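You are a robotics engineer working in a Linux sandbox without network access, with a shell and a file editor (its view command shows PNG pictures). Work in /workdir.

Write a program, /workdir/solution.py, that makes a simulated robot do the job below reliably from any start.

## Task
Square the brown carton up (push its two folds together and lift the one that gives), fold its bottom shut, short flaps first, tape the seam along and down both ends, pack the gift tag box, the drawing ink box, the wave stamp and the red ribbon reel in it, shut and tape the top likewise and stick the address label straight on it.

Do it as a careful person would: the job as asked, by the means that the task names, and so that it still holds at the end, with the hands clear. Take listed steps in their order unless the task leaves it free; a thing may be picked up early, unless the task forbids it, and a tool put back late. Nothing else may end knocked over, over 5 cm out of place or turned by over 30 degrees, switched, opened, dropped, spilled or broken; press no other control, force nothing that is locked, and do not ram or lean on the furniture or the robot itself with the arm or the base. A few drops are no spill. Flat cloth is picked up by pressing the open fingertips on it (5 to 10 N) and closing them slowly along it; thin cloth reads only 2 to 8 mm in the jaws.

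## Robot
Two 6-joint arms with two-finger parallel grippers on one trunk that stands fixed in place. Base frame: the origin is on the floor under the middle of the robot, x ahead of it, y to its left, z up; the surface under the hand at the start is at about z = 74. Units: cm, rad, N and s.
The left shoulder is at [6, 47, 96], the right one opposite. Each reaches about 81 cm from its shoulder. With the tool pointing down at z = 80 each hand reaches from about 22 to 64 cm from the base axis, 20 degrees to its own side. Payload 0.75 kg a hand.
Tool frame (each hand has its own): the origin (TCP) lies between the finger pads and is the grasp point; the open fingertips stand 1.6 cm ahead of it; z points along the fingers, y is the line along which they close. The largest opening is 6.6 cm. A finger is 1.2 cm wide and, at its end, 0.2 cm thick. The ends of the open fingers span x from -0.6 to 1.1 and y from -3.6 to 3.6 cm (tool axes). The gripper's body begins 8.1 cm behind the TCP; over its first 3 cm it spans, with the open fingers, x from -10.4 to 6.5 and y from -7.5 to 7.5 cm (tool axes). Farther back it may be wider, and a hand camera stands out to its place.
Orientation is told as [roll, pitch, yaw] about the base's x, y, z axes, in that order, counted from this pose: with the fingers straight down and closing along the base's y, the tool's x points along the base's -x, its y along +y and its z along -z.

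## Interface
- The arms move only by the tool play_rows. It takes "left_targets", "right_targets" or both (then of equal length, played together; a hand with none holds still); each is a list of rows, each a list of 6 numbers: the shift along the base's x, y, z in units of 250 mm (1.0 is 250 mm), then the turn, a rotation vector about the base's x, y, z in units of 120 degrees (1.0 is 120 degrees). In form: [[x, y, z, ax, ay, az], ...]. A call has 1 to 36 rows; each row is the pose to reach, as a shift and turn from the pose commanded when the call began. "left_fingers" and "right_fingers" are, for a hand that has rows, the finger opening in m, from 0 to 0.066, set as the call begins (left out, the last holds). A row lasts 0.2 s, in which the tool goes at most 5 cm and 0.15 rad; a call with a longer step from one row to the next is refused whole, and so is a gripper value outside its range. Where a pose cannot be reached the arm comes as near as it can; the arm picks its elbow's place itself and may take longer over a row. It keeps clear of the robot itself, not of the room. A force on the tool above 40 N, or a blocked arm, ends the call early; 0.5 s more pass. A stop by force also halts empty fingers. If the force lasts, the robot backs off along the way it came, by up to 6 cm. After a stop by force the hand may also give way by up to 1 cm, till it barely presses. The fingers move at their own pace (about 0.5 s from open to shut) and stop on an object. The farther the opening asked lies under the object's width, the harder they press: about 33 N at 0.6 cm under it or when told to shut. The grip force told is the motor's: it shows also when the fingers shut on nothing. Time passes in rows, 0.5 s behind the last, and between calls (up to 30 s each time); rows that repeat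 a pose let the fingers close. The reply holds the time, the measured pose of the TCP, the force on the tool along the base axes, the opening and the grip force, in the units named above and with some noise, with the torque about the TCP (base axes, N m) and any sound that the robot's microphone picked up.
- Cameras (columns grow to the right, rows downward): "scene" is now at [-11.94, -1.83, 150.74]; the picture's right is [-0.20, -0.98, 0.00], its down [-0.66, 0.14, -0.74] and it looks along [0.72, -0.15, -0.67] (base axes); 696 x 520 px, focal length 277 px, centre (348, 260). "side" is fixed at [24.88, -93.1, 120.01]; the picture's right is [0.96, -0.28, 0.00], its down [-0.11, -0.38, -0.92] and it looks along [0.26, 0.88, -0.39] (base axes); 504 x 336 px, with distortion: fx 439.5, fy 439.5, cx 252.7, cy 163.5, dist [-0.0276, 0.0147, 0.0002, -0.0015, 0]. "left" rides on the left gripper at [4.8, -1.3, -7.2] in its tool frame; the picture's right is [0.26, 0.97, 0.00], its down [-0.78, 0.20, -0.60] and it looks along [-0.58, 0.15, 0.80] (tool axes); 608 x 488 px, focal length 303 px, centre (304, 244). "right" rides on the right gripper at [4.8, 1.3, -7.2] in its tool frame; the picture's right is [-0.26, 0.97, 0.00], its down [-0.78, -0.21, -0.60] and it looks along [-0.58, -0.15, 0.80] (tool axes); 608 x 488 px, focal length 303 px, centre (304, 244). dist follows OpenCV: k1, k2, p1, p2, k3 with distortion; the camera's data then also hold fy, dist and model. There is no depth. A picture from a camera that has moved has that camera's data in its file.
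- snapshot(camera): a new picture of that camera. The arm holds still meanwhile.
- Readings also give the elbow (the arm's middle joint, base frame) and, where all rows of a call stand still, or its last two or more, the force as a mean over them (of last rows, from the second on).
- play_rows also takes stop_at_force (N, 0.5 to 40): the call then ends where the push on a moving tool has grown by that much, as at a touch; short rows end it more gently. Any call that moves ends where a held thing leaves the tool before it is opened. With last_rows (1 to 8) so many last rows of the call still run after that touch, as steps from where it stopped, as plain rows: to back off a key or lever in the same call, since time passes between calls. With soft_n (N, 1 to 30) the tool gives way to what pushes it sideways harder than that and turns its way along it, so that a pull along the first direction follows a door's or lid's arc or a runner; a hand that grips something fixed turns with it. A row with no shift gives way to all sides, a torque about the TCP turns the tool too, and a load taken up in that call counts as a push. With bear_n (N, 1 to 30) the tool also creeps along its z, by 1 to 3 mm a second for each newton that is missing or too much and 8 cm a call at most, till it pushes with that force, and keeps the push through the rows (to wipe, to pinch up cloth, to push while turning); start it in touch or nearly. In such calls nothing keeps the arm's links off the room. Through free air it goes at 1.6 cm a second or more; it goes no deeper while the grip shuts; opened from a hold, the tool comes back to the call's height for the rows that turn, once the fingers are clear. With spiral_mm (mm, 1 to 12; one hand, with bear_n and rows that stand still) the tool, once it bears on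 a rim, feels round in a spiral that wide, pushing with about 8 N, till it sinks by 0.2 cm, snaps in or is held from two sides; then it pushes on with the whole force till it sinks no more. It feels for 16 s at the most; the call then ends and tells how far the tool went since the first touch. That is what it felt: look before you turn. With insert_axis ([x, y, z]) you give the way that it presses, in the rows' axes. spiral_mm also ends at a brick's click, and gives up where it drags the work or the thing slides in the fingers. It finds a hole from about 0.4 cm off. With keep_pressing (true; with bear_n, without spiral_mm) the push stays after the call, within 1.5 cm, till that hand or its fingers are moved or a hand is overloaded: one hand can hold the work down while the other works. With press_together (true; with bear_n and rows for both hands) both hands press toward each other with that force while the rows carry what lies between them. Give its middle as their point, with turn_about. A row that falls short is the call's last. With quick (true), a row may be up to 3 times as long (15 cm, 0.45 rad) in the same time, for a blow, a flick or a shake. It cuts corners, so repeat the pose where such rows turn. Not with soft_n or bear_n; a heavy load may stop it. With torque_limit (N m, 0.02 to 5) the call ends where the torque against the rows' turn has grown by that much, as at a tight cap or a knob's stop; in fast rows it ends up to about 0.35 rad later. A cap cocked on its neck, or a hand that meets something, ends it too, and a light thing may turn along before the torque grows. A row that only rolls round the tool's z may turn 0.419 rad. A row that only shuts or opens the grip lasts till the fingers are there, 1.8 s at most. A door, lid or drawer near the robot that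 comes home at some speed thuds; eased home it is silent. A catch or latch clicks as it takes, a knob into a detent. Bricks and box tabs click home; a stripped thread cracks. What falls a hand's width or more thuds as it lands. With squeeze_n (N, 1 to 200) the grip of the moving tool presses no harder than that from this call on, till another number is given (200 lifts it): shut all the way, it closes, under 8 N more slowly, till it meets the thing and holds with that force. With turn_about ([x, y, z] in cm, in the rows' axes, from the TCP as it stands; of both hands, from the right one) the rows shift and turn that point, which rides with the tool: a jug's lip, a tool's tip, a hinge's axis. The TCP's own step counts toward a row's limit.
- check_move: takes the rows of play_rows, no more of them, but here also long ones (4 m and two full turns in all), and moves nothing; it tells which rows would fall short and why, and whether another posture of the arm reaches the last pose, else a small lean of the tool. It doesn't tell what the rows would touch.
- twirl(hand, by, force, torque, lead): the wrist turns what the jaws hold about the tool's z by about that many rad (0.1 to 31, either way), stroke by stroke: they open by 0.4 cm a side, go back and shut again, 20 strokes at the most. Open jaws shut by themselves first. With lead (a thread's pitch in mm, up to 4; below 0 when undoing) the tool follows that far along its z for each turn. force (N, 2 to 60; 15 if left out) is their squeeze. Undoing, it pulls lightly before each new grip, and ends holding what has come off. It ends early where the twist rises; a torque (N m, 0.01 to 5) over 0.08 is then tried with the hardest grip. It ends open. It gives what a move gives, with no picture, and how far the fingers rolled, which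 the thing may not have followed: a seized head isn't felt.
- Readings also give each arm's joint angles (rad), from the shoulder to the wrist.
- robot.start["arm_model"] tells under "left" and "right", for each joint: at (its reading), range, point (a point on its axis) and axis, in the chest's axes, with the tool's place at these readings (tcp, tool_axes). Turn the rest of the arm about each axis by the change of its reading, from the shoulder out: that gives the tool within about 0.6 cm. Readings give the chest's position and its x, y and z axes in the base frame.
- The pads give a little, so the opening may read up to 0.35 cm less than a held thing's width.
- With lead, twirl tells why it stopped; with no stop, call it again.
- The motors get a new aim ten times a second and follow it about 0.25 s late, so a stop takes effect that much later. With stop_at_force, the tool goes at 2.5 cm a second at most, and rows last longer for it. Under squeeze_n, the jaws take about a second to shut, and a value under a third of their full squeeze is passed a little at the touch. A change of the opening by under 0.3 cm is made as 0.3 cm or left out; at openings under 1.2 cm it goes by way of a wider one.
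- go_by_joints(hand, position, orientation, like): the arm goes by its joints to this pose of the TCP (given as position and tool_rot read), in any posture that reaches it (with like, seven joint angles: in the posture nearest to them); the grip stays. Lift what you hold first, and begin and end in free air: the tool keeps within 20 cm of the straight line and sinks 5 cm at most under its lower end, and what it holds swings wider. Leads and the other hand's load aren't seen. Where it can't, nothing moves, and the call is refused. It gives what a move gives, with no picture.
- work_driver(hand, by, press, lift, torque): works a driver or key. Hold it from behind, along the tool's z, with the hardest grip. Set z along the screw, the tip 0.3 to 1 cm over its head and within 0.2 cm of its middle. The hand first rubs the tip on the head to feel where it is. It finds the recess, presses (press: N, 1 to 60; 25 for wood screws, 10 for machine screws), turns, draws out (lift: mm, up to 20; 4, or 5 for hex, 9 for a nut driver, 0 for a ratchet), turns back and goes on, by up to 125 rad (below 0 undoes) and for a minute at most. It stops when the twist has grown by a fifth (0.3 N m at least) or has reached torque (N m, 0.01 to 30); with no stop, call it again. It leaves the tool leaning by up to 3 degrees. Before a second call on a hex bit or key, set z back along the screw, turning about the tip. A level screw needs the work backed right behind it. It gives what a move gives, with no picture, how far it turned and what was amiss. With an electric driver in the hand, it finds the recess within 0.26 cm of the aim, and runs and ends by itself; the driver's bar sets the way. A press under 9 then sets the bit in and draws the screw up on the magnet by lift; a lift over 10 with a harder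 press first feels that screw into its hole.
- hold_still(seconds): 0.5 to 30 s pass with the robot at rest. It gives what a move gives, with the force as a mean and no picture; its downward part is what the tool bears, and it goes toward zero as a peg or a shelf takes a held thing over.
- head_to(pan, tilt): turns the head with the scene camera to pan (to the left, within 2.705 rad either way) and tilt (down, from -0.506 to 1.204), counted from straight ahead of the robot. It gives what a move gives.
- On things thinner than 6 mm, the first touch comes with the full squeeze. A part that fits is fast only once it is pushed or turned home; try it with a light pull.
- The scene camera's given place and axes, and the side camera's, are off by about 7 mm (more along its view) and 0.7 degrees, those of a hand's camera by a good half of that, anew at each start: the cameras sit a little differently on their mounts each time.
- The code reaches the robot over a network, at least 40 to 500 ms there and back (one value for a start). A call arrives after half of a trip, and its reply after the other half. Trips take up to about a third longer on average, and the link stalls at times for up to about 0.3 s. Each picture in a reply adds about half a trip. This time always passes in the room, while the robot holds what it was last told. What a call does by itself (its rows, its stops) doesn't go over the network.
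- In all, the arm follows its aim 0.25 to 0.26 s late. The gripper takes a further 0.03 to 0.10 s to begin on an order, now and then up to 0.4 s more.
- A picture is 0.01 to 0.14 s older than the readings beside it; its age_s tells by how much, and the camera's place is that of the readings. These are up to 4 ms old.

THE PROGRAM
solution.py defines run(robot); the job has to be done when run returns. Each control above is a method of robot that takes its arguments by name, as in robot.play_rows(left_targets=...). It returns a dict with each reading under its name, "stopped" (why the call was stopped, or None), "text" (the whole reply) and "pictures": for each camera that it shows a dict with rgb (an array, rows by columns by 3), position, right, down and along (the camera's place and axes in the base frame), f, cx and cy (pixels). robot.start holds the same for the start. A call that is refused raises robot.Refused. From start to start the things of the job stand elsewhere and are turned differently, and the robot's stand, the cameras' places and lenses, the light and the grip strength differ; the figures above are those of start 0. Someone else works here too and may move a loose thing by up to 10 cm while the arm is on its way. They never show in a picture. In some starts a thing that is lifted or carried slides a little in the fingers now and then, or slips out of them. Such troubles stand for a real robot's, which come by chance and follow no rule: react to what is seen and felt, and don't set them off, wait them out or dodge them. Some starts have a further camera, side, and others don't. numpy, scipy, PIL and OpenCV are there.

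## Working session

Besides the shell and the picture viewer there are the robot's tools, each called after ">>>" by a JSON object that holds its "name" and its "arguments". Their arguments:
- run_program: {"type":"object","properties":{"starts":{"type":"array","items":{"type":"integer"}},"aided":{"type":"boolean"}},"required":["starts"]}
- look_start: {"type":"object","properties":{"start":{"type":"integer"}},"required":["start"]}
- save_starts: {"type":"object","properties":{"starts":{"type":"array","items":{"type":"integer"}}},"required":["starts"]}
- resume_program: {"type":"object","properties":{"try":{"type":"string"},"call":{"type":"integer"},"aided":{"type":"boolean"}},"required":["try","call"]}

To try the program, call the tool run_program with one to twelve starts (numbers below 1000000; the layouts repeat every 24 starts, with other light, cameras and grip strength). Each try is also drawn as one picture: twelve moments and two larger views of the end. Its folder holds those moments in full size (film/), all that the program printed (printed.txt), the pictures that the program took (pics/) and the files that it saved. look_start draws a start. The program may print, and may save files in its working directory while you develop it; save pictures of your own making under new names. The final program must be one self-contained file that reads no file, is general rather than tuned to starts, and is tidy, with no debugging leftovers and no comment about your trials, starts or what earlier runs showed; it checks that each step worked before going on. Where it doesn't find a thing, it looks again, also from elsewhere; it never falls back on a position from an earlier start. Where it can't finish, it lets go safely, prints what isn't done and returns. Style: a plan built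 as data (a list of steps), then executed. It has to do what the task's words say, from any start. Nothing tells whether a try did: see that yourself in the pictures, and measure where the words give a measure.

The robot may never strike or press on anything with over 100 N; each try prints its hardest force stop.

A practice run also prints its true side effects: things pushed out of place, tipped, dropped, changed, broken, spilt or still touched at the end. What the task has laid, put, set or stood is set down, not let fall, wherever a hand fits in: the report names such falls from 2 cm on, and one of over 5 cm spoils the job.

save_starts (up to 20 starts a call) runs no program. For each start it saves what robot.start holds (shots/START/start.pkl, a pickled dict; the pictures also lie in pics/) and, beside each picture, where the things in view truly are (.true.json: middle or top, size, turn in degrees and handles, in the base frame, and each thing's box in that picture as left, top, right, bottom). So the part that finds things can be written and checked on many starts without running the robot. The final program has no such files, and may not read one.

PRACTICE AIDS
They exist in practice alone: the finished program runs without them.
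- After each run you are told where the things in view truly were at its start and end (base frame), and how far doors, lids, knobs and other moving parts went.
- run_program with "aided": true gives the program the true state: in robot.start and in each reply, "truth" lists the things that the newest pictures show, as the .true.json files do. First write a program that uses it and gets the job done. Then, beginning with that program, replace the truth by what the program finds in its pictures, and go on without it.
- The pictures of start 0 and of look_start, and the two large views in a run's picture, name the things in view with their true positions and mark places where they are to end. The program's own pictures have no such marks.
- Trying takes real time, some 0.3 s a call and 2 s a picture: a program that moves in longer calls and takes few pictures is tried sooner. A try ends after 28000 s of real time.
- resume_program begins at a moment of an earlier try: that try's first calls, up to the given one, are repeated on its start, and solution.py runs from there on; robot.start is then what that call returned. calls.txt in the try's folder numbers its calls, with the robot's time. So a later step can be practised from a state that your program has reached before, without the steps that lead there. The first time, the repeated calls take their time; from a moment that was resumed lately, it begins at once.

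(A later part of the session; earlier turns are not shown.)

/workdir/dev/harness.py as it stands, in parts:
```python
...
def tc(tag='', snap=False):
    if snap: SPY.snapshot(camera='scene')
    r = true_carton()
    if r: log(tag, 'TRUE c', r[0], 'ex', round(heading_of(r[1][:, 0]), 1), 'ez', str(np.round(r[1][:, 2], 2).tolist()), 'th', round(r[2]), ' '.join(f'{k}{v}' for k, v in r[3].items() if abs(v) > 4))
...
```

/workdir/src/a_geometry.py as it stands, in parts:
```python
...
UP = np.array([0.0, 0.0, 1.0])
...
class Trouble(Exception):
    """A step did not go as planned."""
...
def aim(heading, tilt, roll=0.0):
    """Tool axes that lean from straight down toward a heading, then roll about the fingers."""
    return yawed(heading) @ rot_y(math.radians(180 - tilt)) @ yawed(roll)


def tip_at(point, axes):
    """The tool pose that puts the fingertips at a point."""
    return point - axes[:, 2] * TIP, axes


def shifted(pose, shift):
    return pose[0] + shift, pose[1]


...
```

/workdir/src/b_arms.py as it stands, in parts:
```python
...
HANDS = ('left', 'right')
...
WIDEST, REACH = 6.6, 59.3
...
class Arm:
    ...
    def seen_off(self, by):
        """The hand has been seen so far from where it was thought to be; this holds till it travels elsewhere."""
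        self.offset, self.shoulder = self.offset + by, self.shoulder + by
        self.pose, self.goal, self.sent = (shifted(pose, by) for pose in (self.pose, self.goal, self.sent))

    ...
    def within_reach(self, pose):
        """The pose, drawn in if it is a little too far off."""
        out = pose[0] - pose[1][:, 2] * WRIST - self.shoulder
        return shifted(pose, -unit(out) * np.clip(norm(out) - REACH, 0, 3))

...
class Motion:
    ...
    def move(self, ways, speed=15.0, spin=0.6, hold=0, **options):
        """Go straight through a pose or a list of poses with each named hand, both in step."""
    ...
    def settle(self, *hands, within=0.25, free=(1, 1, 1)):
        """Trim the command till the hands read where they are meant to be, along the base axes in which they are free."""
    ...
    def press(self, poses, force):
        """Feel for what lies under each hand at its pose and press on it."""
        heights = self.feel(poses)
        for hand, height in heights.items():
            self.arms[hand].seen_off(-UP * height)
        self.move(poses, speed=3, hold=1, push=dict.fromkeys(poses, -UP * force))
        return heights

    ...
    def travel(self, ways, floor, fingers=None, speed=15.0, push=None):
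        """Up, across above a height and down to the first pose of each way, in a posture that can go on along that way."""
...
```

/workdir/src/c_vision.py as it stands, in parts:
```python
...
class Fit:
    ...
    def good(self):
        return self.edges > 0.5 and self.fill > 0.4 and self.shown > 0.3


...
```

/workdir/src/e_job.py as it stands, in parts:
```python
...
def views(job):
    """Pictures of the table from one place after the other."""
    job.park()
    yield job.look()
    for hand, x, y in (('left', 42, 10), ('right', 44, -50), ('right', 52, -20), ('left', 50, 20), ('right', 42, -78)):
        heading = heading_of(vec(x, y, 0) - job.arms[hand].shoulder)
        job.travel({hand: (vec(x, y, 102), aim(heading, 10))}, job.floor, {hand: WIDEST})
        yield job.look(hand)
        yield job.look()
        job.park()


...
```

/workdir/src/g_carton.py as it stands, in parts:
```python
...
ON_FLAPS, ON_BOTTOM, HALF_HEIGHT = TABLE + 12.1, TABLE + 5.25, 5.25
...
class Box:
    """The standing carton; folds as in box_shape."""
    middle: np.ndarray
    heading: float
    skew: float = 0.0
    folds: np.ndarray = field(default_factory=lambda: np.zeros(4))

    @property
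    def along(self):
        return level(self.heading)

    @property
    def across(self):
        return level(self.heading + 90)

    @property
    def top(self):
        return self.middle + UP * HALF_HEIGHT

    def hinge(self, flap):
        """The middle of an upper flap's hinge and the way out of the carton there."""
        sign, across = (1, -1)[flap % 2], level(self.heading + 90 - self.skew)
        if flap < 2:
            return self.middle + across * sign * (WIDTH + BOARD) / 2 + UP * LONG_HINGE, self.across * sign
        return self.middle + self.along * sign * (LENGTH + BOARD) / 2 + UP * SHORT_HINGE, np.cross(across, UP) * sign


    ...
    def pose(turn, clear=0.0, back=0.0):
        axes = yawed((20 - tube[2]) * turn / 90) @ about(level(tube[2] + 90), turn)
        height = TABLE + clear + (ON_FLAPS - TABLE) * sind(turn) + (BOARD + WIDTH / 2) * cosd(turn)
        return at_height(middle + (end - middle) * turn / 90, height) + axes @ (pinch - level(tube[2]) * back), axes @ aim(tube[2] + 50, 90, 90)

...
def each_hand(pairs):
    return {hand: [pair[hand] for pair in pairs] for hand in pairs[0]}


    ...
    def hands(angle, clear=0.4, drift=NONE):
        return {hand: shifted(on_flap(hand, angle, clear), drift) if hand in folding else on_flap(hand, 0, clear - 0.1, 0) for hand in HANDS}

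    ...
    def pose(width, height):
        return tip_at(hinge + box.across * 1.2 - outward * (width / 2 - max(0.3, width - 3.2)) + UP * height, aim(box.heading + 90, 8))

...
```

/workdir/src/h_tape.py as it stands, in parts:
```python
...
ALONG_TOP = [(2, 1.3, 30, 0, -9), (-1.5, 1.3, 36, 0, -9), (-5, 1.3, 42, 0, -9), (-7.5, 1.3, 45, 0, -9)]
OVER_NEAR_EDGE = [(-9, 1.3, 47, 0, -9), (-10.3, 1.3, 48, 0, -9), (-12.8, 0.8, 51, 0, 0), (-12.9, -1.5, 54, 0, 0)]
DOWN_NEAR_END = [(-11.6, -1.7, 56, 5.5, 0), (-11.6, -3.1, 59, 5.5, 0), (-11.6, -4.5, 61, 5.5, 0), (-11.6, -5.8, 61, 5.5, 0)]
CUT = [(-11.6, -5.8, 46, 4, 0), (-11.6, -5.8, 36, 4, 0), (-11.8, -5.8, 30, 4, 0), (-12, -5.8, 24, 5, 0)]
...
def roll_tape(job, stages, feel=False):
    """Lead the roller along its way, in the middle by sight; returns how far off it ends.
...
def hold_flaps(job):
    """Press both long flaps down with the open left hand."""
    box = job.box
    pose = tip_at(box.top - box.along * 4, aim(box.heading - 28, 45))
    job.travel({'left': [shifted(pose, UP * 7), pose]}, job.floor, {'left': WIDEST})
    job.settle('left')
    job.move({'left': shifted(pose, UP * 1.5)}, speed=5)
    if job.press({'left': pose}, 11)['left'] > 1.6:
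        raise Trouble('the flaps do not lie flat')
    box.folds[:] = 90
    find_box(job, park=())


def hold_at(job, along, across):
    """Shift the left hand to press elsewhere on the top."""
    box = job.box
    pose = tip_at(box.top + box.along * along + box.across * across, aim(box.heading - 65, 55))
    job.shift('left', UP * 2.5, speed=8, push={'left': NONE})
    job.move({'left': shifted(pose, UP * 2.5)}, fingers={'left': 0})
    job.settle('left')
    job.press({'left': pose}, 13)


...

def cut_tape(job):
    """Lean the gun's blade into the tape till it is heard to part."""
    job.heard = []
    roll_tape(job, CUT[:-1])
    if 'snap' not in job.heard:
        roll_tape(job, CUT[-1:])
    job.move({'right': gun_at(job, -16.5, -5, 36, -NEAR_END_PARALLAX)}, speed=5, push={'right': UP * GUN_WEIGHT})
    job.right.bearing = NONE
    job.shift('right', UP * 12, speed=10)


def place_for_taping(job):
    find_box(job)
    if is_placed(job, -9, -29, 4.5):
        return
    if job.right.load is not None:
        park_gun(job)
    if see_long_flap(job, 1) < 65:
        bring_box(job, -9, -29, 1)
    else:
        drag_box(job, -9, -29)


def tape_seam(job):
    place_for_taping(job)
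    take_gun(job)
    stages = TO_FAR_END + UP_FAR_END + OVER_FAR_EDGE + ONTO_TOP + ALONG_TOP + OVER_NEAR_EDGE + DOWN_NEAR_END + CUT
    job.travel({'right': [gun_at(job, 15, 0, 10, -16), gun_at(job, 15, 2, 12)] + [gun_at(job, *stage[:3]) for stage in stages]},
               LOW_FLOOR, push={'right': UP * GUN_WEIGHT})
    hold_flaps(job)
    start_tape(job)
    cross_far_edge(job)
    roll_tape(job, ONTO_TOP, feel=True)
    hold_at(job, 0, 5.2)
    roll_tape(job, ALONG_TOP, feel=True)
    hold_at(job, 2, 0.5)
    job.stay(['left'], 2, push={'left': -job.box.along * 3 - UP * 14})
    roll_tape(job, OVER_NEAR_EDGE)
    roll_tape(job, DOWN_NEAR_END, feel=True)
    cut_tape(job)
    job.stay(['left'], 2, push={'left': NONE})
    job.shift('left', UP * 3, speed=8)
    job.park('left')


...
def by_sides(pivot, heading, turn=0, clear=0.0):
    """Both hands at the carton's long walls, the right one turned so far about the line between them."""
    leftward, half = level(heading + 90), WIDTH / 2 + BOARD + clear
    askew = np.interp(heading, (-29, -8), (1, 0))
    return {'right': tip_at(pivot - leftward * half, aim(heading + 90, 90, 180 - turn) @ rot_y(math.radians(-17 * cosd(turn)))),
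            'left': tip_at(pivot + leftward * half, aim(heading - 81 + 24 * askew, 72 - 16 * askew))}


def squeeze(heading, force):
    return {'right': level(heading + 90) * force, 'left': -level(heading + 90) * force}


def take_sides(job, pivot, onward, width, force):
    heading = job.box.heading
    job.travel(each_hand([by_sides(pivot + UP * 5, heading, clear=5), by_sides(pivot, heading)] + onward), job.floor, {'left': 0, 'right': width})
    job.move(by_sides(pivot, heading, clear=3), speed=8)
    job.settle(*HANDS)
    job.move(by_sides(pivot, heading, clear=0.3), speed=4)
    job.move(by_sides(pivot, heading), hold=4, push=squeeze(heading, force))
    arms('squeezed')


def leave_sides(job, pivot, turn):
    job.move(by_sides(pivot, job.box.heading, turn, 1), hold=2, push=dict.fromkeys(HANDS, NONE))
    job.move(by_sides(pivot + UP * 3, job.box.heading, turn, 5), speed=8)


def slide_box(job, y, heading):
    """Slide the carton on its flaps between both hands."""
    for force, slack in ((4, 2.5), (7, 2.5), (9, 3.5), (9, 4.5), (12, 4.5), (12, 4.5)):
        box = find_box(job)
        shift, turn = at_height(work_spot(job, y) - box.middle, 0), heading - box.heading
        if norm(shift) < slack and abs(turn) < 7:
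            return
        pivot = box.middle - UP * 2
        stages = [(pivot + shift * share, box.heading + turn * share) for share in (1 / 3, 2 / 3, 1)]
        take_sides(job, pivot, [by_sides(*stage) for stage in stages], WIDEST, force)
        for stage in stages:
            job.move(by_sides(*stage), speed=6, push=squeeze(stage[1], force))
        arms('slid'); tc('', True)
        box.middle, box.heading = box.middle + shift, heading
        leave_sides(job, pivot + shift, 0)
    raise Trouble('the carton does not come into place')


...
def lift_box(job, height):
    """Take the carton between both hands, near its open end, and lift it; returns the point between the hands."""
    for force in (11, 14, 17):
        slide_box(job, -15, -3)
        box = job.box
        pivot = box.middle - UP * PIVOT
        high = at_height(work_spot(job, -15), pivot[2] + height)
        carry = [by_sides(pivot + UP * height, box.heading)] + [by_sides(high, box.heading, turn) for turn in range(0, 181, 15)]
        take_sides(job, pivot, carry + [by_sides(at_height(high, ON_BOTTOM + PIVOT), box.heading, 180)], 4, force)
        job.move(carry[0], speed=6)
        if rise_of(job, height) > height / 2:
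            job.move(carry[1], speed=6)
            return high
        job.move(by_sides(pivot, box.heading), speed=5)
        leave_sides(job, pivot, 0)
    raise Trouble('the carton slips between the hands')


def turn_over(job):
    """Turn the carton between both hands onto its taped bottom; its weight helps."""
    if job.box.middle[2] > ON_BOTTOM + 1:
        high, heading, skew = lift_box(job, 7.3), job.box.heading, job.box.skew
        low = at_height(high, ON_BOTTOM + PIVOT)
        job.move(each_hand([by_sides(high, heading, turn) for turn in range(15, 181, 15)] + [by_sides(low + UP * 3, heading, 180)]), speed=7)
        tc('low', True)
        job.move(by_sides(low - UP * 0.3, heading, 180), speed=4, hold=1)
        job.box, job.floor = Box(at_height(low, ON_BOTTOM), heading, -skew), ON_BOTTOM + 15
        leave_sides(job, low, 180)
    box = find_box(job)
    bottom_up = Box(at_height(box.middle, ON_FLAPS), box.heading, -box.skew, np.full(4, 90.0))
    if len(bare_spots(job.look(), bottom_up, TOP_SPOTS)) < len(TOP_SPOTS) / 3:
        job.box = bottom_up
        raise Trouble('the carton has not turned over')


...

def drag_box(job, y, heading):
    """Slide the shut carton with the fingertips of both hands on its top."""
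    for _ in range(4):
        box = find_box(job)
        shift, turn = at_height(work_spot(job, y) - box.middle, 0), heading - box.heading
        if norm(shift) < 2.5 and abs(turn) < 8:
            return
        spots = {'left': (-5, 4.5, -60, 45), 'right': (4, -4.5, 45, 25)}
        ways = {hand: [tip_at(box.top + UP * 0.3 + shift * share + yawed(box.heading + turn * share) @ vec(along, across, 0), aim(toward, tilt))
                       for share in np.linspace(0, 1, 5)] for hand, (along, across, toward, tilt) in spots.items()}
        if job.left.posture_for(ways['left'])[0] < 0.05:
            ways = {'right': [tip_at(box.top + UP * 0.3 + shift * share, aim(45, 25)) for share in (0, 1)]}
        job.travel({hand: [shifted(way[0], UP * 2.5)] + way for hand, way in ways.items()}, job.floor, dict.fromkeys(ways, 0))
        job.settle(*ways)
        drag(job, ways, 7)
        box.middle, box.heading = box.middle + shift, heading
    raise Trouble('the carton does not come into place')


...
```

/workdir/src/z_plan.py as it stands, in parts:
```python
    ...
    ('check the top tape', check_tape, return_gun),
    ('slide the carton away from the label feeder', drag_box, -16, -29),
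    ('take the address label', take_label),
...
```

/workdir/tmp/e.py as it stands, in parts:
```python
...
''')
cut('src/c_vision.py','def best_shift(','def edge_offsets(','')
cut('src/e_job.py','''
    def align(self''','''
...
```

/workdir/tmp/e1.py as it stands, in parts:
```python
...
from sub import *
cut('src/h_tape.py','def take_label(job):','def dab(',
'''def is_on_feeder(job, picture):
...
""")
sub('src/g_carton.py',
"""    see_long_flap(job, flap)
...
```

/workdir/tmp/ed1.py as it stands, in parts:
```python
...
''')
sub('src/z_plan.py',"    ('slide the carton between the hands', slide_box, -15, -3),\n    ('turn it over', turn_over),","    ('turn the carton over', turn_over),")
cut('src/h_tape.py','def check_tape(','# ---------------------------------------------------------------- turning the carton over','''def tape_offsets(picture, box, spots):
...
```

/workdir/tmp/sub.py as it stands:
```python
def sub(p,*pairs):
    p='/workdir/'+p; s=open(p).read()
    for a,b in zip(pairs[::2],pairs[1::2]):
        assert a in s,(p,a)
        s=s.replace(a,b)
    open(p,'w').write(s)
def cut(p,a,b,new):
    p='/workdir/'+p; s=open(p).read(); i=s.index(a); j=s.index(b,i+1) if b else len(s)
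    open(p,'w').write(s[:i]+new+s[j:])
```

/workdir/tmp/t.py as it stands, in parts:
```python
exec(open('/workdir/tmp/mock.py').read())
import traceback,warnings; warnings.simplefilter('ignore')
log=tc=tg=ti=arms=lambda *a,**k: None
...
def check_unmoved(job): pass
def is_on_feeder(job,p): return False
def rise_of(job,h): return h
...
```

```bash
cd /workdir; cat > tmp/e2.py <<'EOF'
import sys; sys.path.insert(0,'/workdir/tmp')
from sub import *
sub('src/c_vision.py',"return self.edges > 0.5 and self.fill > 0.4 and self.shown > 0.3","return self.edges > 0.5 and self.fill > max(0.28, 0.2 / self.edges) and self.shown > 0.3")
sub('src/e_job.py',"(('left', 42, 10), ('right', 44, -50), ('right', 52, -20), ('left', 50, 20), ('right', 42, -78))",
    "(('left', 42, 10), ('right', 44, -50), ('right', 52, -20), ('left', 50, 20), ('left', 33, 10), ('right', 42, -78))")
sub('src/h_tape.py',
"(-12.8, 0.8, 51, 0, 0), (-12.9, -1.5, 54, 0, 0)]","(-12.8, 0.8, 51, 0, 0), (-12.9, -0.5, 53, 0, 0)]",
"DOWN_NEAR_END = [(-11.6, -1.7, 56, 5.5, 0), (-11.6, -3.1, 59, 5.5, 0), (-11.6, -4.5, 61, 5.5, 0), (-11.6, -5.8, 61, 5.5, 0)]",
"ONTO_NEAR_END = [(-11.6, -0.5, 55, 5.5, 0), (-11.6, -1.6, 57, 5.5, 0), (-11.6, -3, 59, 5.5, 0)]\nDOWN_NEAR_END = [(-11.6, -4.4, 61, 5.5, 0), (-11.6, -5.8, 61, 5.5, 0)]",
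"OVER_NEAR_EDGE + DOWN_NEAR_END + CUT","OVER_NEAR_EDGE + ONTO_NEAR_END + DOWN_NEAR_END + CUT",
"""    roll_tape(job, OVER_NEAR_EDGE)
    roll_tape(job, DOWN_NEAR_END, feel=True)
""","""    cross_near_edge(job)
    roll_tape(job, DOWN_NEAR_END, feel=True)
""",
"def cut_tape(job):",'''def cross_near_edge(job):
    """Set the roller on the near end just below the top; higher, if the roll is not heard paying out."""
    roll_tape(job, OVER_NEAR_EDGE)
    job.heard = []
    for _ in range(3):
        roll_tape(job, ONTO_NEAR_END, feel=True)
        if 'rip' in job.heard:
            return
        job.right.seen_off(-UP * 0.9)


def cut_tape(job):''',
"""    job.move({'left': shifted(pose, UP * 1.5)}, speed=5)
    if job.press({'left': pose}, 11)['left'] > 1.6:
        raise Trouble('the flaps do not lie flat')
""","""    job.move({'left': shifted(pose, UP * 1.5)}, speed=5, push={'left': -UP * 7})
    job.move({'left': pose}, speed=3, hold=2, push={'left': -UP * 12})
    height = job.left.pose[0][2] - pose[0][2]
    log('held', height, job.left.force); tc('', True)
    if height > 1.6:
        raise Trouble('the flaps do not lie flat')
    job.left.seen_off(-UP * height)
""",
"""    pose = tip_at(box.top + box.along * along + box.across * across, aim(box.heading - 65, 55))
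""","""    pose = job.left.within_reach(tip_at(box.top + box.along * along + box.across * across, aim(box.heading - 65, 55)))
""",
"hold_at(job, 2, 0.5)","hold_at(job, 1.7, 1.2)",
"        drag_box(job, -9, -29)","        slide_box(job, -9, -29)",
"""def take_sides(job, pivot, onward, width, force):
    heading = job.box.heading
    job.travel(each_hand([by_sides(pivot + UP * 5, heading, clear=5), by_sides(pivot, heading)] + onward), job.floor, {'left': 0, 'right': width})
    job.move(by_sides(pivot, heading, clear=3), speed=8)
    job.settle(*HANDS)
    job.move(by_sides(pivot, heading, clear=0.3), speed=4)
    job.move(by_sides(pivot, heading), hold=4, push=squeeze(heading, force))
""","""def take_sides(job, pivot, turn, onward, width, force):
    heading = job.box.heading
    job.travel(each_hand([by_sides(pivot + UP * 5, heading, turn, 5), by_sides(pivot, heading, turn)] + onward), job.floor, {'left': 0, 'right': width})
    job.move(by_sides(pivot, heading, turn, 3), speed=8)
    job.settle(*HANDS)
    job.move(by_sides(pivot, heading, turn, 0.3), speed=4)
    job.move(by_sides(pivot, heading, turn), hold=4, push=squeeze(heading, force))
""",
"take_sides(job, pivot, carry +","take_sides(job, pivot, 0, carry +",
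'"""Slide the carton on its flaps between both hands."""','"""Slide the carton between both hands."""',
"""        pivot = box.middle - UP * 2
        stages = [(pivot + shift * share, box.heading + turn * share) for share in (1 / 3, 2 / 3, 1)]
        take_sides(job, pivot, [by_sides(*stage) for stage in stages], WIDEST, force)
""","""        pivot, roll = (box.middle - UP * 2, 0) if box.on_flaps else (box.top - UP * 1.5, 180)
        stages = [(pivot + shift * share, box.heading + turn * share, roll) for share in (1 / 3, 2 / 3, 1)]
        take_sides(job, pivot, roll, [by_sides(*stage) for stage in stages], WIDEST, force)
""",
"leave_sides(job, pivot + shift, 0)","leave_sides(job, pivot + shift, roll)",
"if job.box.middle[2] > ON_BOTTOM + 1:","if job.box.on_flaps:")
cut('src/h_tape.py','def drag_box(','def is_on_feeder(','')
sub('src/g_carton.py',"""    def hinge(self, flap):""","""    @property
    def on_flaps(self):
        return self.middle[2] > ON_BOTTOM + 1

    def hinge(self, flap):""")
sub('src/z_plan.py','drag_box, -16','slide_box, -16')
EOF
python3 tmp/e2.py && ./b.sh "EXTRA=inspect"; python3 tmp/t.py
```

```text
2646 solution.py
0 [63.5  6.5  1.  81.5]
ok 899.6999999999994 4 483
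21 [69.1 14.1  4.  81.5]
ok 900.6999999999997 4 483
16 [ 53.5  11.9 -14.   81.5]
    FEEDER turn the carton over 0.9 ('left', [46.0, -3.0, 85.0])
    FEEDER slide the carton away from the label feeder 0.9 ('left', [48.0, 1.0, 84.0])
ok 926.7999999999993 4 500
22 [ 61.2  11.7 -26.   81.5]
ok 901.0999999999993 4 483
2 [58.8  2.6  7.  81.5]
     lay the label on the top 0.12 ('left', 6, [41.0, -12.0, 95.0], 53.1)
ok 902.3999999999993 2 480
16 [ 53.5  11.9 -14.   81.5]
    FEEDER turn the carton over 0.9 ('left', [46.0, -3.0, 85.0])
    FEEDER slide the carton away from the label feeder 0.9 ('left', [48.0, 1.0, 84.0])
ok 901.6999999999994 4 483
```

>>> {"name": "run_program", "arguments": {"starts": [18,21,4,6,14,17,23,22,16,2,8,10], "aided": true}}

```text
start 18: the program ran to its end; ended at 1476 s after 1032 calls; force stops 0; side effects: none; picture: runs/092_start18/film.png
truly, at the start (base frame, cm): brown carton middle [48.0, -14.0, 74.2], turned -90.0 degrees; gift tag box middle [38.8, 1.8, 75.5], turned 51.0 degrees; brown carton inside top [43.5, -14.0, 81.3], turned -90.0 degrees; drawing ink box middle [34.3, 15.7, 76.7], turned 127.0 degrees; wave stamp middle [48.0, 4.0, 75.3], turned -95.0 degrees; red ribbon reel middle [45.3, 16.0, 75.2], turned 54.0 degrees; address label middle [60.5, 9.0, 81.5], turned -90.0 degrees; brown carton left bottom flap middle [39.8, -11.0, 74.8], turned to 0.0 degrees (shut 90.0, open 0.0); brown carton front bottom flap middle [39.4, -14.0, 74.2], turned to 0.0 degrees (shut 90.0, open 0.0); label feeder middle [63.1, 9.0, 77.7], turned -90.0 degrees; brown carton back bottom flap middle [39.4, -28.0, 75.1], turned to 0.0 degrees (shut 90.0, open 0.0); brown carton left wall middle [48.0, -11.0,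 74.8], turned to 2.0 degrees (shut 90.0, open 0.0); brown carton right bottom flap middle [39.8, -31.0, 74.4], turned to -0.0 degrees (shut 90.0, open 0.0); brown carton back wall middle [48.0, -28.0, 75.1], turned to 178.0 degrees (shut 90.0, open 0.0); brown carton right wall middle [48.0, -31.0, 74.4], turned to 2.0 degrees (shut 90.0, open 0.0); brown carton left top flap middle [56.2, -11.0, 74.8], turned to 0.0 degrees (shut 90.0, open 0.0)
truly, at the end (base frame, cm): brown carton middle [46.1, -10.1, 79.2], turned -30.0 degrees; gift tag box middle [36.2, -13.4, 76.2], turned -120.0 degrees; brown carton inside top [42.5, -16.3, 74.8], turned -30.0 degrees; drawing ink box middle [44.4, -12.7, 77.1], turned 61.0 degrees; wave stamp middle [45.5, -20.5, 76.1], turned 61.0 degrees; red ribbon reel middle [40.6, -18.6, 75.7], turned -129.0 degrees; address label middle [44.3, -14.3, 84.5], turned -120.0 degrees; blue tape gun middle [51.0, -49.7, 76.9], turned 9.0 degrees; brown carton back top flap middle [41.0, -19.6, 84.3], turned to 89.9 degrees (shut 90.0, open 0.0); brown carton back wall middle [39.2, -22.7, 79.2], turned to 91.7 degrees (shut 90.0, open 0.0); brown carton right top flap middle [48.4, -19.8, 83.9], turned to 90.0 degrees (shut 90.0, open 0.0); brown carton right wall middle [51.5, -21.5, 79.2], turned to 88.3 degrees (shut 90.0, open 0.0); brown carton left top flap middle [37.0, -13.0, 83.9], turned to 90.0 degrees (shut 90.0, open 0.0); brown carton back bottom flap middle [41.0, -19.6, 74.2], turned to 90.0 degrees (shut 90.0, open 0.0); brown carton front top flap middle [44.3, -13.1, 84.3], turned to 90.3 degrees (shut 90.0, open 0.0)
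truly, parts that move: brown carton left bottom flap turns from 90 (shut) to 0 (open) degrees: 0 at the start, 0 to 152 on the way, 89.7 at the end; brown carton front bottom flap turns from 90 (shut) to 0 (open) degrees: 0 at the start, 0 to 90.4 on the way, 90 at the end; brown carton back bottom flap turns from 90 (shut) to 0 (open) degrees: 0 at the start, -1.4 to 90.4 on the way, 90 at the end; brown carton left wall turns from 90 (shut) to 0 (open) degrees: 2 at the start, 2 to 135 on the way, 88.3 at the end; brown carton right bottom flap turns from 90 (shut) to 0 (open) degrees: -0 at the start, -0 to 155.6 on the way, 89.7 at the end; brown carton back wall turns from 90 (shut) to 0 (open) degrees: 178 at the start, 45 to 178 on the way, 91.7 at the end; brown carton right wall turns from 90 (shut) to 0 (open) degrees: 2 at the start, 2 to 135 on the way, 88.3 at the end; brown carton left top flap turns from 90 (shut) to 0 (open) degrees: 0 at the start, 0 to 150 on the way, 90 at the end
Trouble in "fold the near long bottom flap": the flaps do not give
Trouble in "tape the bottom": stopped in row 2 (right hand): the held thing left the tool; the commanded pose 
Trouble in "tape the bottom": stopped in row 2 (right hand): the held thing left the tool; the commanded pose 
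All steps are done.
pictures 215 last step: check the label with the hands clear 1032

start 21: the program ran to its end; ended at 1808 s after 1357 calls; force stops 0; side effects: none; picture: runs/092_start21/film.png
truly, at the start (base frame, cm): brown carton middle [49.3, -13.0, 74.2], turned -101.0 degrees; gift tag box middle [43.5, 6.8, 75.5], turned -126.0 degrees; brown carton inside top [44.9, -12.2, 81.3], turned -101.0 degrees; drawing ink box middle [39.6, 22.3, 76.7], turned 111.0 degrees; wave stamp middle [56.7, 4.8, 75.3], turned 0.0 degrees; red ribbon reel middle [57.0, 13.8, 75.2], turned -105.0 degrees; address label middle [69.1, 14.1, 81.5], turned -86.0 degrees; brown carton back bottom flap middle [38.1, -25.1, 75.1], turned to 0.0 degrees (shut 90.0, open 0.0); brown carton front bottom flap middle [40.8, -11.4, 74.2], turned to 0.0 degrees (shut 90.0, open 0.0); brown carton left bottom flap middle [41.8, -8.5, 74.8], turned to 0.0 degrees (shut 90.0, open 0.0); brown carton back wall middle [46.6, -26.8, 75.1], turned to 178.0 degrees (shut 90.0, open 0.0); brown carton left wall middle [49.8, -10.1, 74.8], turned to 2.0 degrees (shut 90.0, open 0.0); brown carton back top flap middle [55.1, -28.4, 75.1], turned to 0.0 degrees (shut 90.0, open 0.0); brown carton front top flap middle [57.7, -14.7, 74.2], turned to 0.0 degrees (shut 90.0, open 0.0); brown carton left top flap middle [57.9, -11.7, 74.8], turned to 0.0 degrees (shut 90.0, open 0.0); label feeder middle [71.7, 14.3, 77.7], turned -86.0 degrees
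truly, at the end (base frame, cm): brown carton middle [47.4, -10.2, 79.2], turned -30.0 degrees; gift tag box middle [38.2, -13.7, 76.2], turned 59.0 degrees; brown carton inside top [43.8, -16.4, 74.8], turned -30.0 degrees; drawing ink box middle [46.0, -12.9, 77.1], turned 149.0 degrees; wave stamp middle [46.4, -20.2, 76.1], turned 60.0 degrees; red ribbon reel middle [42.0, -18.6, 75.5], turned 57.0 degrees; address label middle [45.8, -14.2, 84.6], turned -120.0 degrees; blue tape gun middle [57.3, -45.2, 76.9], turned 25.0 degrees; brown carton back wall middle [40.3, -22.7, 79.2], turned to 90.1 degrees (shut 90.0, open 0.0); brown carton back top flap middle [42.0, -19.6, 84.3], turned to 89.8 degrees (shut 90.0, open 0.0); brown carton right top flap middle [49.6, -19.7, 83.9], turned to 90.0 degrees (shut 90.0, open 0.0); brown carton right wall middle [52.7, -21.5, 79.2], turned to 89.9 degrees (shut 90.0, open 0.0); brown carton left top flap middle [38.1, -13.1, 83.9], turned to 90.0 degrees (shut 90.0, open 0.0); brown carton back bottom flap middle [42.0, -19.6, 74.2], turned to 90.0 degrees (shut 90.0, open 0.0); brown carton front top flap middle [45.6, -13.3, 84.3], turned to 90.3 degrees (shut 90.0, open 0.0)
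truly, parts that move: brown carton back bottom flap turns from 90 (shut) to 0 (open) degrees: 0 at the start, -1.4 to 90.4 on the way, 90 at the end; brown carton front bottom flap turns from 90 (shut) to 0 (open) degrees: 0 at the start, -0.2 to 90.4 on the way, 90 at the end; brown carton left bottom flap turns from 90 (shut) to 0 (open) degrees: 0 at the start, 0 to 154.7 on the way, 89.7 at the end; brown carton back wall turns from 90 (shut) to 0 (open) degrees: 178 at the start, 45 to 178 on the way, 90.1 at the end; brown carton left wall turns from 90 (shut) to 0 (open) degrees: 2 at the start, 2 to 135 on the way, 89.9 at the end; brown carton back top flap turns from 90 (shut) to 0 (open) degrees: 0 at the start, -65.7 to 90.3 on the way, 89.8 at the end; brown carton front top flap turns from 90 (shut) to 0 (open) degrees: 0 at the start, -67.7 to 90.4 on the way, 90.3 at the end; brown carton left top flap turns from 90 (shut) to 0 (open) degrees: 0 at the start, 0 to 149.7 on the way, 90 at the end
Trouble in "fold the far long bottom flap": the flaps do not give
All steps are done.
pictures 302 last step: check the label with the hands clear 1357

start 4: the program ran to its end; ended at 1983 s after 1412 calls; force stops 3, the hardest at 40 N; side effects: none; picture: runs/092_start4/film.png
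truly, at the start (base frame, cm): gift tag box middle [40.0, 2.3, 75.5], turned 150.0 degrees; brown carton inside top [51.1, -16.5, 81.3], turned -88.0 degrees; drawing ink box middle [37.2, 14.1, 76.7], turned 36.0 degrees; wave stamp middle [53.4, 4.0, 75.3], turned 48.0 degrees; red ribbon reel middle [50.7, 15.7, 75.2], turned -139.0 degrees; address label middle [64.0, 9.8, 81.5], turned -87.0 degrees; brown carton left bottom flap middle [47.2, -13.6, 74.8], turned to 0.0 degrees (shut 90.0, open 0.0); brown carton front bottom flap middle [47.0, -16.7, 74.2], turned to 0.0 degrees (shut 90.0, open 0.0); brown carton back bottom flap middle [47.5, -30.6, 75.1], turned to 0.0 degrees (shut 90.0, open 0.0); brown carton left wall middle [55.5, -13.3, 74.8], turned to 2.0 degrees (shut 90.0, open 0.0); brown carton right bottom flap middle [48.0, -33.6, 74.4], turned to -0.0 degrees (shut 90.0, open 0.0); brown carton back wall middle [56.1, -30.3, 75.1], turned to 178.0 degrees (shut 90.0, open 0.0); brown carton left top flap middle [63.7, -13.0, 74.8], turned to 0.0 degrees (shut 90.0, open 0.0); brown carton front top flap middle [64.2, -16.0, 74.2], turned to 0.0 degrees (shut 90.0, open 0.0); label feeder middle [66.6, 9.9, 77.7], turned -87.0 degrees; brown carton back top flap middle [64.7, -30.0, 75.1], turned to 0.0 degrees (shut 90.0, open 0.0)
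truly, at the end (base frame, cm): brown carton middle [45.9, -10.0, 79.2], turned -29.0 degrees; gift tag box middle [36.4, -13.8, 76.2], turned -123.0 degrees; brown carton inside top [42.4, -16.2, 74.8], turned -29.0 degrees; drawing ink box middle [44.3, -12.8, 77.1], turned 60.0 degrees; wave stamp middle [46.7, -21.2, 76.1], turned -120.0 degrees; red ribbon reel middle [41.0, -19.0, 75.5], turned 14.0 degrees; address label middle [44.1, -14.2, 84.5], turned -119.0 degrees; blue tape gun middle [50.8, -48.0, 76.9], turned 17.0 degrees; brown carton back top flap middle [40.9, -19.5, 84.3], turned to 89.9 degrees (shut 90.0, open 0.0); brown carton back wall middle [39.1, -22.6, 79.2], turned to 91.2 degrees (shut 90.0, open 0.0); brown carton right top flap middle [48.2, -19.6, 83.9], turned to 90.0 degrees (shut 90.0, open 0.0); brown carton right wall middle [51.4, -21.3, 79.2], turned to 88.8 degrees (shut 90.0, open 0.0); brown carton left top flap middle [36.8, -13.0, 83.9], turned to 90.0 degrees (shut 90.0, open 0.0); brown carton back bottom flap middle [40.9, -19.5, 74.2], turned to 90.0 degrees (shut 90.0, open 0.0); brown carton front top flap middle [44.2, -13.1, 84.3], turned to 90.3 degrees (shut 90.0, open 0.0)
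truly, parts that move: brown carton left bottom flap turns from 90 (shut) to 0 (open) degrees: 0 at the start, 0 to 153.1 on the way, 89.7 at the end; brown carton front bottom flap turns from 90 (shut) to 0 (open) degrees: 0 at the start, -0.5 to 90.4 on the way, 90 at the end; brown carton back bottom flap turns from 90 (shut) to 0 (open) degrees: 0 at the start, -1.4 to 90.5 on the way, 90 at the end; brown carton left wall turns from 90 (shut) to 0 (open) degrees: 2 at the start, 2 to 135 on the way, 88.8 at the end; brown carton right bottom flap turns from 90 (shut) to 0 (open) degrees: -0 at the start, -0 to 156.4 on the way, 89.7 at the end; brown carton back wall turns from 90 (shut) to 0 (open) degrees: 178 at the start, 45 to 178 on the way, 91.2 at the end; brown carton left top flap turns from 90 (shut) to 0 (open) degrees: 0 at the start, 0 to 150 on the way, 90 at the end; brown carton front top flap turns from 90 (shut) to 0 (open) degrees: 0 at the start, -66.4 to 90.4 on the way, 90.3 at the end
Trouble in "fold the near long bottom flap": the flaps do not give
Trouble in "tape the bottom": the right arm cannot follow its path at [ 62. -14. 107.]
Trouble in "recover": stopped in row 4 (right hand): the force on the tool passed its limit at 40 N (the readi
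Trouble in "recover": stopped in row 4 (right hand): the force on the tool passed its limit at 40 N (the readi
Trouble in "recover": stopped in row 4 (right hand): the force on the tool passed its limit at 40 N (the readi
All steps are done.
pictures 325 last step: check the label with the hands clear 1412

start 6: the program ran to its end; ended at 540 s after 389 calls; force stops 0; side effects: none; picture: runs/092_start6/film.png
truly, at the start (base frame, cm): gift tag box middle [40.8, 2.2, 75.5], turned -110.0 degrees; brown carton inside top [42.3, -15.5, 81.3], turned -95.0 degrees; drawing ink box middle [40.2, 15.6, 76.7], turned -73.0 degrees; wave stamp middle [52.3, 5.2, 75.3], turned 59.0 degrees; red ribbon reel middle [48.2, 15.3, 75.2], turned -74.0 degrees; address label middle [64.0, 10.6, 81.5], turned -106.0 degrees; brown carton left bottom flap middle [38.8, -12.2, 74.8], turned to 0.0 degrees (shut 90.0, open 0.0); brown carton front bottom flap middle [38.2, -15.1, 74.2], turned to 0.0 degrees (shut 90.0, open 0.0); brown carton back bottom flap middle [36.9, -29.1, 75.1], turned to 0.0 degrees (shut 90.0, open 0.0); brown carton left wall middle [47.0, -12.9, 74.8], turned to 2.0 degrees (shut 90.0, open 0.0); brown carton right bottom flap middle [37.0, -32.1, 74.4], turned to -0.0 degrees (shut 90.0, open 0.0); brown carton back wall middle [45.5, -29.9, 75.1], turned to 178.0 degrees (shut 90.0, open 0.0); brown carton right wall middle [45.2, -32.9, 74.4], turned to 2.0 degrees (shut 90.0, open 0.0); brown carton left top flap middle [55.2, -13.7, 74.8], turned to 0.0 degrees (shut 90.0, open 0.0); brown carton front top flap middle [55.4, -16.7, 74.2], turned to 0.0 degrees (shut 90.0, open 0.0); brown carton back top flap middle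 [54.1, -30.6, 75.1], turned to 0.0 degrees (shut 90.0, open 0.0)
truly, at the end (base frame, cm): brown carton middle [41.2, -16.4, 86.1], turned -23.0 degrees; gift tag box middle [36.4, -89.7, 75.5], turned 126.0 degrees; brown carton inside top [44.0, -9.8, 90.6], turned -23.0 degrees; drawing ink box middle [48.5, -77.3, 76.7], turned -125.0 degrees; wave stamp middle [48.6, -88.6, 75.3], turned -79.0 degrees; red ribbon reel middle [36.1, -77.5, 75.2], turned 150.0 degrees; address label middle [64.0, 10.6, 81.5], turned -106.0 degrees; blue tape gun middle [50.2, -61.7, 76.9], turned 0.0 degrees; brown carton back bottom flap middle [47.4, -3.6, 94.8], turned to 1.4 degrees (shut 90.0, open 0.0); brown carton left wall middle [34.9, -6.0, 86.1], turned to 87.2 degrees (shut 90.0, open 0.0); brown carton left bottom flap middle [38.2, -7.5, 90.9], turned to 88.9 degrees (shut 90.0, open 0.0); brown carton back wall middle [47.4, -3.5, 86.1], turned to 92.8 degrees (shut 90.0, open 0.0); brown carton front bottom flap middle [41.7, -15.2, 94.5], turned to 22.3 degrees (shut 90.0, open 0.0); brown carton left top flap middle [34.9, -6.0, 77.9], turned to -0.3 degrees (shut 90.0, open 0.0); brown carton back top flap middle [47.4, -3.6, 77.5], turned to 2.0 degrees (shut 90.0, open 0.0); brown carton front top flap middle [41.2, -16.4, 77.5], turned to 0.5 degrees (shut 90.0, open 0.0)
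truly, parts that move: brown carton left bottom flap turns from 90 (shut) to 0 (open) degrees: 0 at the start, 0 to 153.6 on the way, 88.9 at the end; brown carton front bottom flap turns from 90 (shut) to 0 (open) degrees: 0 at the start, 0 to 50 on the way, 22.3 at the end; brown carton back bottom flap turns from 90 (shut) to 0 (open) degrees: 0 at the start, -1.4 to 1.4 on the way, 1.4 at the end; brown carton left wall turns from 90 (shut) to 0 (open) degrees: 2 at the start, 2 to 135 on the way, 87.2 at the end; brown carton right bottom flap turns from 90 (shut) to 0 (open) degrees: -0 at the start, -0 to 154.6 on the way, 88.2 at the end; brown carton back wall turns from 90 (shut) to 0 (open) degrees: 178 at the start, 45 to 178 on the way, 92.8 at the end; brown carton right wall turns from 90 (shut) to 0 (open) degrees: 2 at the start, 2 to 135 on the way, 87.2 at the end; brown carton left top flap turns from 90 (shut) to 0 (open) degrees: 0 at the start, -0.3 to 0 on the way, -0.3 at the end
Trouble in "fold the near long bottom flap": the flaps do not give
Trouble in "fold the near long bottom flap": the right hand cannot reach [ 43. -13. 100.]
Trouble in "fold the near long bottom flap": the right hand cannot reach [ 43. -13. 100.]
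Trouble in "fold the near long bottom flap": the right hand cannot reach [ 43. -13. 100.]
Not done: fold the near long bottom flap; fold the far long bottom flap; tape the bottom; lay the tape gun asi
pictures 57 last step: fold the near long bottom flap 389

start 14: the program ran to its end; ended at 716 s after 397 calls; force stops 0; side effects: none; picture: runs/092_start14/film.png
truly, at the start (base frame, cm): gift tag box middle [42.3, -2.1, 75.5], turned 14.0 degrees; brown carton inside top [47.7, -20.8, 81.3], turned -113.0 degrees; drawing ink box middle [43.5, 6.9, 76.7], turned -70.0 degrees; wave stamp middle [52.9, -3.4, 75.3], turned -51.0 degrees; red ribbon reel middle [55.6, 9.9, 75.2], turned -4.0 degrees; address label middle [65.1, 8.4, 81.5], turned -102.0 degrees; brown carton back bottom flap middle [38.5, -32.1, 75.1], turned to 0.0 degrees (shut 90.0, open 0.0); brown carton back wall middle [46.5, -35.4, 75.1], turned to 178.0 degrees (shut 90.0, open 0.0); brown carton right bottom flap middle [37.7, -35.0, 74.4], turned to -0.0 degrees (shut 90.0, open 0.0); brown carton right wall middle [45.3, -38.2, 74.4], turned to 2.0 degrees (shut 90.0, open 0.0); brown carton front bottom flap middle [43.8, -19.2, 74.2], turned to 0.0 degrees (shut 90.0, open 0.0); brown carton back top flap middle [54.4, -38.7, 75.1], turned to 0.0 degrees (shut 90.0, open 0.0); brown carton left bottom flap middle [45.4, -16.6, 74.8], turned to 0.0 degrees (shut 90.0, open 0.0); brown carton right top flap middle [52.9, -41.4, 74.4], turned to -0.0 degrees (shut 90.0, open 0.0); brown carton left wall middle [53.0, -19.7, 74.8], turned to 2.0 degrees (shut 90.0, open 0.0); brown carton front top flap middle [59.8, -25.8, 74.2], turned to 0.0 degrees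 (shut 90.0, open 0.0)
truly, at the end (base frame, cm): brown carton middle [43.4, -11.7, 86.1], turned -31.0 degrees; gift tag box middle [41.8, -89.8, 75.5], turned -50.0 degrees; brown carton inside top [47.0, -5.5, 90.6], turned -31.0 degrees; drawing ink box middle [53.7, -88.7, 76.7], turned -131.0 degrees; wave stamp middle [53.4, -76.7, 75.3], turned 147.0 degrees; red ribbon reel middle [41.5, -77.5, 75.2], turned -125.0 degrees; address label middle [65.1, 8.4, 81.5], turned -102.0 degrees; brown carton left wall middle [38.6, -0.5, 86.1], turned to 87.2 degrees (shut 90.0, open 0.0); brown carton left bottom flap middle [41.6, -2.5, 90.8], turned to 91.0 degrees (shut 90.0, open 0.0); brown carton back bottom flap middle [51.2, 0.2, 94.8], turned to 1.4 degrees (shut 90.0, open 0.0); blue tape gun middle [55.9, -61.3, 76.9], turned -1.0 degrees; brown carton back wall middle [51.3, 0.3, 86.1], turned to 92.8 degrees (shut 90.0, open 0.0); brown carton left top flap middle [38.6, -0.5, 77.9], turned to -0.0 degrees (shut 90.0, open 0.0); brown carton front bottom flap middle [43.7, -11.2, 94.7], turned to 9.3 degrees (shut 90.0, open 0.0); brown carton back top flap middle [51.2, 0.2, 77.5], turned to 1.2 degrees (shut 90.0, open 0.0); brown carton right bottom flap middle [53.1, -9.0, 90.7], turned to 92.6 degrees (shut 90.0, open 0.0)
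truly, parts that move: brown carton back bottom flap turns from 90 (shut) to 0 (open) degrees: 0 at the start, -1.4 to 2.9 on the way, 1.4 at the end; brown carton back wall turns from 90 (shut) to 0 (open) degrees: 178 at the start, 45 to 178 on the way, 92.8 at the end; brown carton right bottom flap turns from 90 (shut) to 0 (open) degrees: -0 at the start, -0 to 157.2 on the way, 92.6 at the end; brown carton right wall turns from 90 (shut) to 0 (open) degrees: 2 at the start, 2 to 135 on the way, 87.2 at the end; brown carton front bottom flap turns from 90 (shut) to 0 (open) degrees: 0 at the start, -0.6 to 15.2 on the way, 9.3 at the end; brown carton back top flap turns from 90 (shut) to 0 (open) degrees: 0 at the start, -0.6 to 13.8 on the way, 1.2 at the end; brown carton left bottom flap turns from 90 (shut) to 0 (open) degrees: 0 at the start, 0 to 155.4 on the way, 91 at the end; brown carton right top flap turns from 90 (shut) to 0 (open) degrees: -0 at the start, -0 to -0 on the way, -0 at the end
Trouble in "fold the near long bottom flap": stopped in row 5 (left hand): the arm was blocked (hand on someth
Trouble in "fold the near long bottom flap": the right hand cannot reach [ 45. -10. 101.]
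Trouble in "fold the near long bottom flap": the right hand cannot reach [ 45. -10. 101.]
Trouble in "fold the near long bottom flap": the right hand cannot reach [ 45. -10. 101.]
Not done: fold the near long bottom flap; fold the far long bottom flap; tape the bottom; lay the tape gun asi
pictures 63 last step: fold the near long bottom flap 397

start 17: the program ran to its end; ended at 1663 s after 1058 calls; force stops 0; side effects: none; picture: runs/092_start17/film.png
truly, at the start (base frame, cm): gift tag box middle [40.4, 1.4, 75.5], turned -178.0 degrees; brown carton inside top [47.2, -12.2, 81.3], turned -87.0 degrees; drawing ink box middle [38.9, 9.8, 76.7], turned -134.0 degrees; wave stamp middle [52.9, 5.8, 75.3], turned -27.0 degrees; red ribbon reel middle [52.4, 24.0, 75.2], turned 52.0 degrees; address label middle [65.5, 14.0, 81.5], turned -90.0 degrees; brown carton back bottom flap middle [43.9, -26.4, 75.1], turned to 0.0 degrees (shut 90.0, open 0.0); brown carton front bottom flap middle [43.1, -12.4, 74.2], turned to 0.0 degrees (shut 90.0, open 0.0); brown carton right bottom flap middle [44.4, -29.4, 74.4], turned to -0.0 degrees (shut 90.0, open 0.0); brown carton left bottom flap middle [43.3, -9.4, 74.8], turned to 0.0 degrees (shut 90.0, open 0.0); brown carton back wall middle [52.5, -25.9, 75.1], turned to 178.0 degrees (shut 90.0, open 0.0); brown carton right wall middle [52.7, -28.9, 74.4], turned to 2.0 degrees (shut 90.0, open 0.0); brown carton left wall middle [51.5, -8.9, 74.8], turned to 2.0 degrees (shut 90.0, open 0.0); brown carton back top flap middle [61.1, -25.4, 75.1], turned to 0.0 degrees (shut 90.0, open 0.0); brown carton front top flap middle [60.3, -11.4, 74.2], turned to 0.0 degrees (shut 90.0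, open 0.0); brown carton left top flap middle [59.7, -8.4, 74.8], turned to 0.0 degrees (shut 90.0, open 0.0)
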